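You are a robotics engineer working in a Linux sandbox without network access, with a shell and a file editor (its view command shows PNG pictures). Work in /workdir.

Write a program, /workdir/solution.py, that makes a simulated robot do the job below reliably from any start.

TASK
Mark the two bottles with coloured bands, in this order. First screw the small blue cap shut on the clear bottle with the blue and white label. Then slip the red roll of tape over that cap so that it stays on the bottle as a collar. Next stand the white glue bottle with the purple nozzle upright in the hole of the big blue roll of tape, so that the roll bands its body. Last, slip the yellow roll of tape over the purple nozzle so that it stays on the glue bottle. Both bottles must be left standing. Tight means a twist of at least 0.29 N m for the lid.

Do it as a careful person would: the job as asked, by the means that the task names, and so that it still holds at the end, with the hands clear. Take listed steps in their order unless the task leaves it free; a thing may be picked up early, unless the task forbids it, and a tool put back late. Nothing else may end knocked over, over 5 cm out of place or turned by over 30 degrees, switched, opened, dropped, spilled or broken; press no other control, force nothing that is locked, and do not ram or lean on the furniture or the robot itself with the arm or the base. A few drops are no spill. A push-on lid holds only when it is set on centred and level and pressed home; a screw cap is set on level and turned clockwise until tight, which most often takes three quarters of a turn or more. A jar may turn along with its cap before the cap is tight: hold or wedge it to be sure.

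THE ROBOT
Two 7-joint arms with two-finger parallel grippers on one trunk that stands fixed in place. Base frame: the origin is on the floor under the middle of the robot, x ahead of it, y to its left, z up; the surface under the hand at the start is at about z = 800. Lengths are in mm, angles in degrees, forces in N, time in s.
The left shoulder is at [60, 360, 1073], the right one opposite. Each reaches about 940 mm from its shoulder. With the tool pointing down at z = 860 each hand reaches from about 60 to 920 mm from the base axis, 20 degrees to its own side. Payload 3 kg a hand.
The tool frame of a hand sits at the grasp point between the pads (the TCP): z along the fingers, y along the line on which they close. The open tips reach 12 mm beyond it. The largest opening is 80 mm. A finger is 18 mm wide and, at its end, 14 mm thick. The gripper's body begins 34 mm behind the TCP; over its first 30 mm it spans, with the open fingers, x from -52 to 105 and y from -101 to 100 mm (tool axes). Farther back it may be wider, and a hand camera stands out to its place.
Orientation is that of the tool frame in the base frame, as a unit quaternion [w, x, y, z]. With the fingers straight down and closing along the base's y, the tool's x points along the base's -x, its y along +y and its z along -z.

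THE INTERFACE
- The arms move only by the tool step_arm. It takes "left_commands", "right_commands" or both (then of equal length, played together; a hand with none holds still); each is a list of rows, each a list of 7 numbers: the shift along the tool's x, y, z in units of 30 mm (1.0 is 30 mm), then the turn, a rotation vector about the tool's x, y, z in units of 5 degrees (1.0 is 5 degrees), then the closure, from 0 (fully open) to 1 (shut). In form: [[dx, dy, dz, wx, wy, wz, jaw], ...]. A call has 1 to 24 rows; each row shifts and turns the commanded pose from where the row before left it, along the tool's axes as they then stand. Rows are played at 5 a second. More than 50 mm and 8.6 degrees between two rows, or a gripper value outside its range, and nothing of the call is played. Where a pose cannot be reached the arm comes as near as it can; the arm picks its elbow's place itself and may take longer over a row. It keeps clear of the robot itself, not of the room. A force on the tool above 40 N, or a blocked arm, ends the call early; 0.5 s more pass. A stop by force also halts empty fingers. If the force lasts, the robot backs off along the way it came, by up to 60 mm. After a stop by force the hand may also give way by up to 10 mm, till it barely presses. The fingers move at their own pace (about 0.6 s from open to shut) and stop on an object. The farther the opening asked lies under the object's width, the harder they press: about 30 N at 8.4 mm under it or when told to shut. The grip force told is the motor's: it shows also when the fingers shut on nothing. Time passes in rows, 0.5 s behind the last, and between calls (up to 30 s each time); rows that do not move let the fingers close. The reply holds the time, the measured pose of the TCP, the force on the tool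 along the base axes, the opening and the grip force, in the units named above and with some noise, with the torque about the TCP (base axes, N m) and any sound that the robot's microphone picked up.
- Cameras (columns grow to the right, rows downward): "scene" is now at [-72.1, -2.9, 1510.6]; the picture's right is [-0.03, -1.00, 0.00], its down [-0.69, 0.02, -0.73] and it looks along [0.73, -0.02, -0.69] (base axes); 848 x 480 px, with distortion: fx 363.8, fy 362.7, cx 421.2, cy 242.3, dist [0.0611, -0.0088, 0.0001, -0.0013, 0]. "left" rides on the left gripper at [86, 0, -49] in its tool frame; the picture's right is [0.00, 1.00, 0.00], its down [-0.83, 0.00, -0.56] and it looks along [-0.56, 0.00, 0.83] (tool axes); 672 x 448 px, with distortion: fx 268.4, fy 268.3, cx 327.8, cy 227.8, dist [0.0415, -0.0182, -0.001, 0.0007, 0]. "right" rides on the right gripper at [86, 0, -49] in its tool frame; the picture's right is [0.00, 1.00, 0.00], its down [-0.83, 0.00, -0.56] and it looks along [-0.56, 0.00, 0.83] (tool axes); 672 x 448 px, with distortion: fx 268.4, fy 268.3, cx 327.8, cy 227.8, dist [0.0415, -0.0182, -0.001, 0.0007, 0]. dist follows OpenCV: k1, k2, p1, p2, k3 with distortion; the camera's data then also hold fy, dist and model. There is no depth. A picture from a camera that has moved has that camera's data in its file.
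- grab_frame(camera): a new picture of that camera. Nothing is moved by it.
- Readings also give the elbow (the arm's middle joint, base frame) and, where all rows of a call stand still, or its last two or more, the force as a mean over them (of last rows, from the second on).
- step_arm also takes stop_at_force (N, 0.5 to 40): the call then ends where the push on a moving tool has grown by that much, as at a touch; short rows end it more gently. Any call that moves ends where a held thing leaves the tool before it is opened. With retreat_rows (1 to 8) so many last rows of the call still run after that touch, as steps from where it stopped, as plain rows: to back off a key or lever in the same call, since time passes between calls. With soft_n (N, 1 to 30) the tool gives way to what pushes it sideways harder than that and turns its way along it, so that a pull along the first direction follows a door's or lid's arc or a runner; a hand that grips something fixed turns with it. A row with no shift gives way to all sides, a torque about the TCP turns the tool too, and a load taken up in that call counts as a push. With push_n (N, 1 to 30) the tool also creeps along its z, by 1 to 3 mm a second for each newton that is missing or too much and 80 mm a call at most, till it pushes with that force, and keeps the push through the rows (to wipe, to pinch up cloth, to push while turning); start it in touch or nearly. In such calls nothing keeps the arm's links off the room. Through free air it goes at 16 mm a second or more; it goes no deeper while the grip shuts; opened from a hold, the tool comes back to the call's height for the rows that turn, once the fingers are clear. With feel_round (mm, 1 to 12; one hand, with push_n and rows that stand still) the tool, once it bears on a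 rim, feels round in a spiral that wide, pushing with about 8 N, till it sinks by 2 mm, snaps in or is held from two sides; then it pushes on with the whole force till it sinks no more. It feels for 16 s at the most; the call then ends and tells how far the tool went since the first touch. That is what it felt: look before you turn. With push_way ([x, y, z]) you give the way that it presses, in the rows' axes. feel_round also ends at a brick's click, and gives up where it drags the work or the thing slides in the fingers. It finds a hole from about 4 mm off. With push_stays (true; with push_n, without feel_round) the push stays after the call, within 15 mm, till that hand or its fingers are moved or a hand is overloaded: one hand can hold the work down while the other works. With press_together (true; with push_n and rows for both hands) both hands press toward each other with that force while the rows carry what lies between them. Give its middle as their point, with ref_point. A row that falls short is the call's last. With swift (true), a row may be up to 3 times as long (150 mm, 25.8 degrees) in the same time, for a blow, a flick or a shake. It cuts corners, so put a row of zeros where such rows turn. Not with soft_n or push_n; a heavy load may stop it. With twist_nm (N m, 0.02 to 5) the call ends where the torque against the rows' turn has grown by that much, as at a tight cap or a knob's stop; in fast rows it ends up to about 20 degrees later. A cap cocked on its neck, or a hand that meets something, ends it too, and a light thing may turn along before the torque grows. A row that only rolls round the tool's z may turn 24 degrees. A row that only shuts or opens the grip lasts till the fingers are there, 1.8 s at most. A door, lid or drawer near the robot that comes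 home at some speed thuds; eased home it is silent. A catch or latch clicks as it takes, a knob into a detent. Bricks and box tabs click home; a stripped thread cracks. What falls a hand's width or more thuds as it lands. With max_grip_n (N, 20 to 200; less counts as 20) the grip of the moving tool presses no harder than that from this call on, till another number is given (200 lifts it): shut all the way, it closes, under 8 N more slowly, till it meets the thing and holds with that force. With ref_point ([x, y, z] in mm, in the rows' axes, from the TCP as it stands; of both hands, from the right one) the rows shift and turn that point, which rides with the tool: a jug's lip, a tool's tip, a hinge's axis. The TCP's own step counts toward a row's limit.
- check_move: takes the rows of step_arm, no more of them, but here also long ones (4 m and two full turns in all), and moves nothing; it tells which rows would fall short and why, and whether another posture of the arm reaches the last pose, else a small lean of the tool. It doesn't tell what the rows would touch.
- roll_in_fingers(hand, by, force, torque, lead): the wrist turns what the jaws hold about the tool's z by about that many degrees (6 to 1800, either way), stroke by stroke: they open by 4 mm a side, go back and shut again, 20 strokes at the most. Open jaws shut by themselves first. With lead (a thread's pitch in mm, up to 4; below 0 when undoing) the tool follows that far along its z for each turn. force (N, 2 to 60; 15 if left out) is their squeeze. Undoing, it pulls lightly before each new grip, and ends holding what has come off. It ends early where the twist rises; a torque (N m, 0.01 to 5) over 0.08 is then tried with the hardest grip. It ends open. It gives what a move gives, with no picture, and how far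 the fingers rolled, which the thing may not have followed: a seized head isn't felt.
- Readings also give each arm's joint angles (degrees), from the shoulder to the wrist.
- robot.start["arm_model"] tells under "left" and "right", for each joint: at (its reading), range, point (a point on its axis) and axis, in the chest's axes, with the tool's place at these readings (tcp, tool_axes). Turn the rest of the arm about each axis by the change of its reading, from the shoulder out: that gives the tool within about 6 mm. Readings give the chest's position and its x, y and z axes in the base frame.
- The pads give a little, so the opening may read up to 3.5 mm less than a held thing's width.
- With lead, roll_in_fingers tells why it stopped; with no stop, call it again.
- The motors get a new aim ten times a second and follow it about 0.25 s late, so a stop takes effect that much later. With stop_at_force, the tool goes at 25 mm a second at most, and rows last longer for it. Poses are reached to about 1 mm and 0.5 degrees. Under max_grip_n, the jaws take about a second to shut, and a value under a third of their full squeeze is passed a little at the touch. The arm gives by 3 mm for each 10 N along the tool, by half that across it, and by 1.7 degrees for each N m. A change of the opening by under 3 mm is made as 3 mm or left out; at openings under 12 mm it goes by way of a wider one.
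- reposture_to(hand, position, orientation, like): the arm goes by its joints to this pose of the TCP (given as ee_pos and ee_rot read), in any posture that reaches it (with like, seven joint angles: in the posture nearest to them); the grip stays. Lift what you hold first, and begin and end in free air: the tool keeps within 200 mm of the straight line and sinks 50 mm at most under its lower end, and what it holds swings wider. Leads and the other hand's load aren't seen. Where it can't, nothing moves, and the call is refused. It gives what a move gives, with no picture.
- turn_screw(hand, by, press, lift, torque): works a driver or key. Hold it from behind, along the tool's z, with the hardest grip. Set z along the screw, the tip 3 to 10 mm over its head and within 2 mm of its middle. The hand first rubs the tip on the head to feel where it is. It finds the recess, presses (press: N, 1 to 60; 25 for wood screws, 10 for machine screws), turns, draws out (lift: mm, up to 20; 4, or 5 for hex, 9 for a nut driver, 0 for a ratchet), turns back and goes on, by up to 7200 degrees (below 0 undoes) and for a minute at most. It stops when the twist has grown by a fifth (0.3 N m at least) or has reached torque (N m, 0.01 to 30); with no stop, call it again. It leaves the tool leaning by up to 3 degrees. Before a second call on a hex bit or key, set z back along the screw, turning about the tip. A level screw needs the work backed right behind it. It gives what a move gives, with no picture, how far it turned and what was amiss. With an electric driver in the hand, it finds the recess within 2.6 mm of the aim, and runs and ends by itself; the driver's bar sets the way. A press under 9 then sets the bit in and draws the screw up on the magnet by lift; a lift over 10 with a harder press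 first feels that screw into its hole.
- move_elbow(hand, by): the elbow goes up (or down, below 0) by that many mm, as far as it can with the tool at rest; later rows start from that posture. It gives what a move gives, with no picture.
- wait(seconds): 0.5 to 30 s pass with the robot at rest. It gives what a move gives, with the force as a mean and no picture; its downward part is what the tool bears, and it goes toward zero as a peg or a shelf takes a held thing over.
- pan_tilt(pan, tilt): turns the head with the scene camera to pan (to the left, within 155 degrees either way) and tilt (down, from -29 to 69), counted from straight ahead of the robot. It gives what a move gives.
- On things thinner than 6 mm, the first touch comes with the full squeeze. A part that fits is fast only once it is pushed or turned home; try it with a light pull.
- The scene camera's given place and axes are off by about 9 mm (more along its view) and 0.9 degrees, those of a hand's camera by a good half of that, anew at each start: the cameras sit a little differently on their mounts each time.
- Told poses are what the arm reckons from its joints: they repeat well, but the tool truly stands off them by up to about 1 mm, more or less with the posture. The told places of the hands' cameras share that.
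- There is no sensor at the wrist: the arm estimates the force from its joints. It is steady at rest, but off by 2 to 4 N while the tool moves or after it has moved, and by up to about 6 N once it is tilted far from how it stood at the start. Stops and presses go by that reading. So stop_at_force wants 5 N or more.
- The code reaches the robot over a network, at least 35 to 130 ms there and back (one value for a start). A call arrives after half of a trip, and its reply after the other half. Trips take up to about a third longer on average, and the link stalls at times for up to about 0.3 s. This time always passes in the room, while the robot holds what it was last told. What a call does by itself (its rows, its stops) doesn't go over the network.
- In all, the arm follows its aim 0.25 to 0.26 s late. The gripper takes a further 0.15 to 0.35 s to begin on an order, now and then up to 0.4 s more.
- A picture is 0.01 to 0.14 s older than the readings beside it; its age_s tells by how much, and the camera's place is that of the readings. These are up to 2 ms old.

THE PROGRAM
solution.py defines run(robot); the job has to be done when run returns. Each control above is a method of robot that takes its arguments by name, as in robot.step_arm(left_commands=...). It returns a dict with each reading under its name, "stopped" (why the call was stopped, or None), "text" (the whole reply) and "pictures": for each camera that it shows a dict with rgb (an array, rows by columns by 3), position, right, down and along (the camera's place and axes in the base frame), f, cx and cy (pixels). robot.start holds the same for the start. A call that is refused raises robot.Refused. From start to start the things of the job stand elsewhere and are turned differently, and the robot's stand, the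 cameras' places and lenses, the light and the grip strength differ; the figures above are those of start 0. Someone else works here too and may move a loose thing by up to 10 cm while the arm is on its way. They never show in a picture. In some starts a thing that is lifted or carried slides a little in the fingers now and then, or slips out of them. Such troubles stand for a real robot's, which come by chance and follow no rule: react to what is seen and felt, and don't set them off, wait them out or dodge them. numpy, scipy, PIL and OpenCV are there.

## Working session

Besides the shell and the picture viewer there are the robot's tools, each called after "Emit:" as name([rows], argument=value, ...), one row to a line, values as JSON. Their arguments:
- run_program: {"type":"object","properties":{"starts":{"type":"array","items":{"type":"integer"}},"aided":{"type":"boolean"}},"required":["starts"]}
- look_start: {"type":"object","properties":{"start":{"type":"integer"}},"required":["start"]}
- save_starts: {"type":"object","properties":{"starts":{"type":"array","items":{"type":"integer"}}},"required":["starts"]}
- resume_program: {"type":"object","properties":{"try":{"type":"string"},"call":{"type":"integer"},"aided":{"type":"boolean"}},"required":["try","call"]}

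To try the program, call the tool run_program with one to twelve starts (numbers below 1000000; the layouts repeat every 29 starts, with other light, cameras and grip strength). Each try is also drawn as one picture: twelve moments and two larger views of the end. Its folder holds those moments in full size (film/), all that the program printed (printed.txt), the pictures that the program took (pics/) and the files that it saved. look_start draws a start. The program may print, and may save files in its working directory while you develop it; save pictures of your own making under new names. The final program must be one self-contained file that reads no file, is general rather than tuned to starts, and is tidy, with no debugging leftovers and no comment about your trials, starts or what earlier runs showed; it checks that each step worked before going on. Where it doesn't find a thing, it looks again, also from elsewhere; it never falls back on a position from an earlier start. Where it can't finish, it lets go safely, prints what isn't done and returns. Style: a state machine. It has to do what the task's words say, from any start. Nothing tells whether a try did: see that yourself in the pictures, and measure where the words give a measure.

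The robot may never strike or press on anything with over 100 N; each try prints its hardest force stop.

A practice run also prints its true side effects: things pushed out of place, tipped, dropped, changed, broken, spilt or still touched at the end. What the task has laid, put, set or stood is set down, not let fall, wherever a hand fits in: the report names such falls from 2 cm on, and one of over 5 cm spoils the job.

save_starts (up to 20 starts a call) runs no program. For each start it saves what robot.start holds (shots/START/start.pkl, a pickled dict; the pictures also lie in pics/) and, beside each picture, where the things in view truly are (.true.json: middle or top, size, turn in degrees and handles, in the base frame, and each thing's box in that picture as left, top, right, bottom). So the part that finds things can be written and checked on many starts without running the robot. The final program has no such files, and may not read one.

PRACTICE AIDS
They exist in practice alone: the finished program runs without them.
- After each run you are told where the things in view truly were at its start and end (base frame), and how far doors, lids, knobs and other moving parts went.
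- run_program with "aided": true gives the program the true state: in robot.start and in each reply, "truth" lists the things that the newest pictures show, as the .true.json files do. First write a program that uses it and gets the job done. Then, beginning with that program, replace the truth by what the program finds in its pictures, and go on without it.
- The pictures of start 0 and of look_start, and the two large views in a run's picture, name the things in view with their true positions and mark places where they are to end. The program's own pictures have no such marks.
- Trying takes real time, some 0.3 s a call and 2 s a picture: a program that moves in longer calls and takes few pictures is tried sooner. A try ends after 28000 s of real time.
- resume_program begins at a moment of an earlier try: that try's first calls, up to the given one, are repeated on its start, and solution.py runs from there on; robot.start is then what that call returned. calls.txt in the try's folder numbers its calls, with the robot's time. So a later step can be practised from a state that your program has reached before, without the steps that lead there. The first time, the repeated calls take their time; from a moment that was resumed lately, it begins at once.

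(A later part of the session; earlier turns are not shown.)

```bash
cd /workdir && awk '$2>215 && $2<350' runs/040_start23/calls.txt | tr '\n' ';' | cut -c1-3500; echo; ls runs/040_start23/pics | grep png | tr '\n' ' '
```

```text
119 215.3 s reposture_to;120 218.1 s reposture_to;121 220.2 s step_arm;122 220.3 s grab_frame;123 222.8 s step_arm;124 222.9 s grab_frame;125 224.6 s step_arm;126 224.7 s grab_frame;127 226.6 s step_arm;128 226.7 s grab_frame;129 228.4 s step_arm;130 228.5 s grab_frame;131 230.4 s step_arm;132 232.0 s wait;133 235.2 s step_arm;134 237.4 s reposture_to;135 239.5 s step_arm;136 239.7 s grab_frame;137 241.3 s step_arm;138 241.4 s grab_frame;139 244.1 s step_arm;140 244.2 s grab_frame;141 247.3 s step_arm;142 247.4 s grab_frame;143 250.7 s step_arm;144 250.8 s grab_frame;145 252.8 s step_arm;146 253.0 s grab_frame;147 256.0 s step_arm;148 256.1 s grab_frame;149 258.4 s step_arm;150 261.6 s reposture_to;151 263.6 s step_arm;152 263.8 s grab_frame;153 265.4 s step_arm;154 265.5 s grab_frame;155 268.2 s step_arm;156 268.3 s grab_frame;157 271.4 s step_arm;158 271.5 s grab_frame;159 274.7 s step_arm;160 274.8 s grab_frame;161 276.9 s step_arm;162 277.0 s grab_frame;163 280.1 s step_arm;164 280.2 s grab_frame;165 288.8 s step_arm;166 292.0 s reposture_to;167 294.1 s reposture_to;168 296.2 s step_arm;169 296.4 s grab_frame;170 298.8 s step_arm;171 299.0 s grab_frame;172 300.7 s step_arm;173 300.8 s grab_frame;174 305.3 s step_arm;175 306.2 s reposture_to;176 308.3 s step_arm;177 308.4 s grab_frame;178 310.3 s step_arm;179 310.4 s grab_frame;180 313.4 s step_arm;181 314.7 s reposture_to;182 316.8 s step_arm;183 316.9 s grab_frame;184 319.5 s step_arm;185 319.6 s grab_frame;186 321.3 s step_arm;187 321.4 s grab_frame;188 323.3 s step_arm;189 324.3 s step_arm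;190 325.3 s step_arm;191 325.5 s grab_frame;192 327.6 s step_arm;193 327.8 s grab_frame;194 333.3 s step_arm;195 335.4 s step_arm;196 335.5 s grab_frame;197 337.1 s step_arm;198 337.2 s grab_frame;199 339.5 s step_arm;200 339.6 s grab_frame;201 340.8 s step_arm;202 345.1 s step_arm;203 346.4 s step_arm;204 348.0 s step_arm;205 349.7 s step_arm;

000_left.png 000_right.png 000_scene.png 003_left.png 006_left.png 008_left.png 011_left.png 013_left.png 016_left.png 018_left.png 024_right.png 026_right.png 028_right.png 031_right.png 033_right.png 036_right.png 038_right.png 045_left.png 047_left.png 050_left.png 052_left.png 054_left.png 058_left.png 060_left.png 083_left.png 089_left.png 098_right.png 148_left.png 150_left.png 152_left.png 154_left.png 156_left.png 163_left.png 165_left.png 168_left.png 170_left.png 172_left.png 174_left.png 176_left.png 181_right.png 183_right.png 185_right.png 187_right.png 190_right.png 192_right.png 194_right.png 200_left.png 202_left.png 204_left.png 209_left.png 211_left.png 215_left.png 217_left.png 219_left.png 224_left.png 226_left.png 229_left.png 231_left.png 233_left.png 241_left.png 246_right.png 249_right.png 251_right.png 255_right.png 257_right.png 260_right.png 262_right.png 271_right.png 273_right.png 278_right.png 280_right.png 282_right.png 286_right.png 288_right.png 291_right.png 293_right.png 302_right.png 306_left.png 308_left.png 310_left.png 313_left.png 315_left.png 317_left.png 319_left.png 323_right.png 325_right.png 327_right.png 330_right.png 332_right.png 334_right.png 336_right.png 
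```

```bash
cd /workdir && python3 - <<'E'
from PIL import Image, ImageDraw
names="148_left 150_left 152_left 154_left 156_left 163_left 165_left 168_left 170_left 200_left 202_left 204_left".split()
W,H=448,299
im=Image.new("RGB",(W*4,H*3))
for i,n in enumerate(names):
    p=Image.open(f"runs/040_start23/pics/{n}.png").convert("RGB").resize((W,H))
    ImageDraw.Draw(p).text((4,4),n,fill=(255,255,0))
    im.paste(p,((i%4)*W,(i//4)*H))
im.save("/tmp/slip23.png")
E
```

```text
(no output)
```

View /tmp/slip23.png

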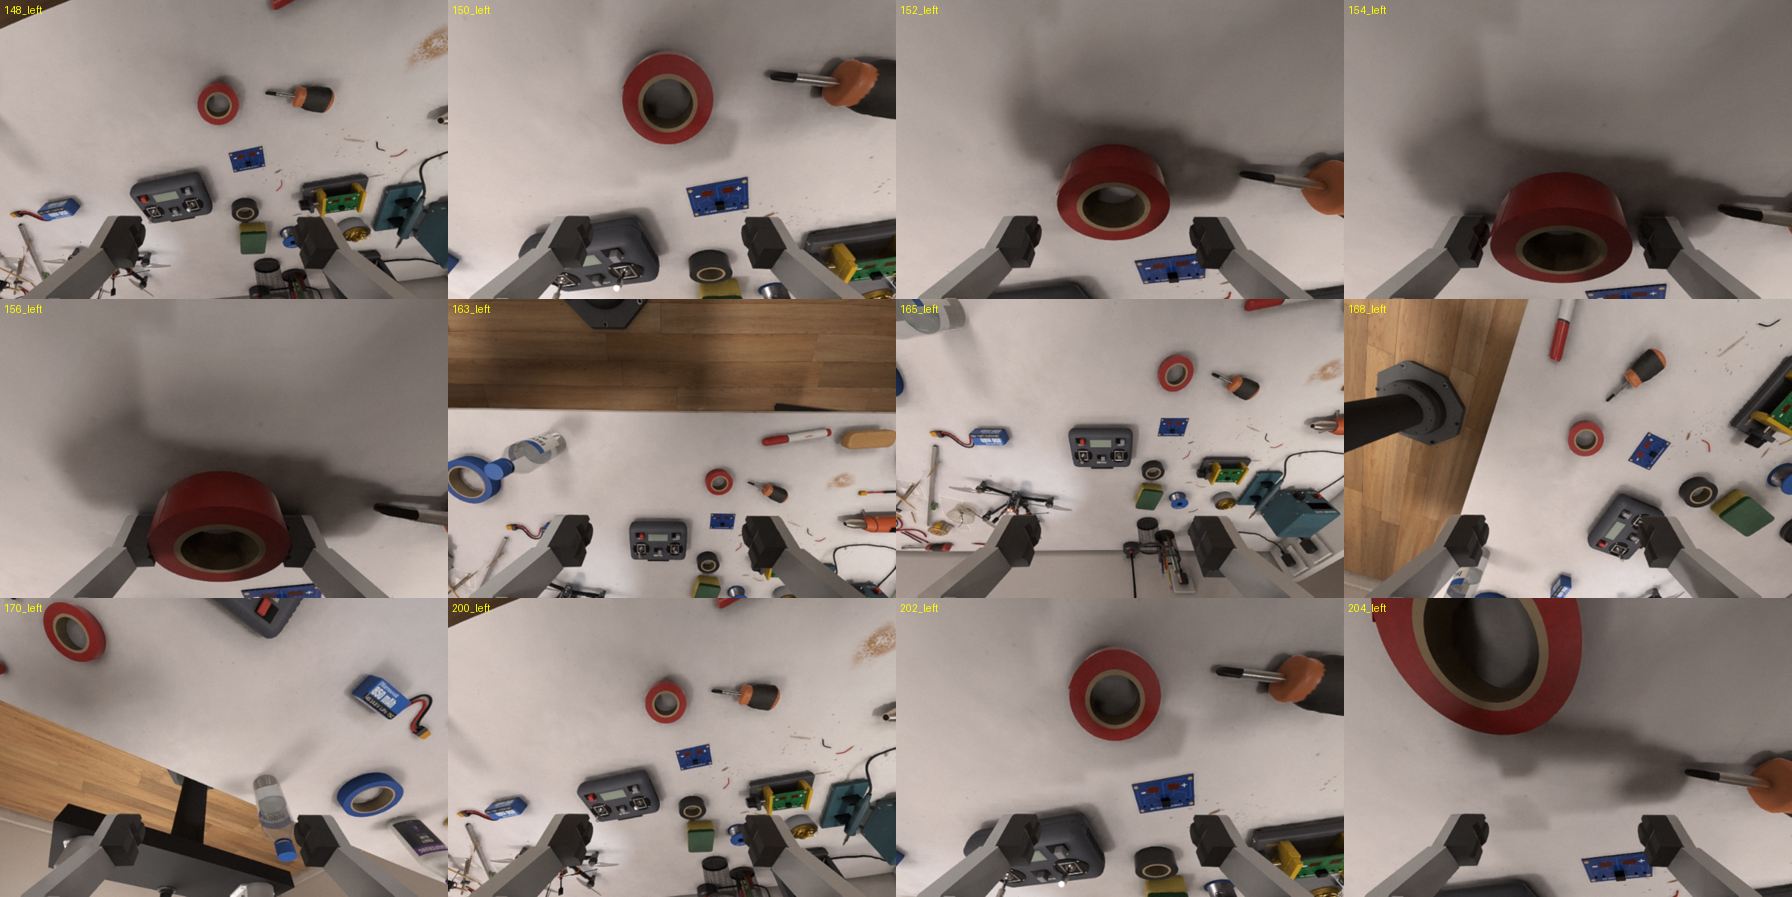

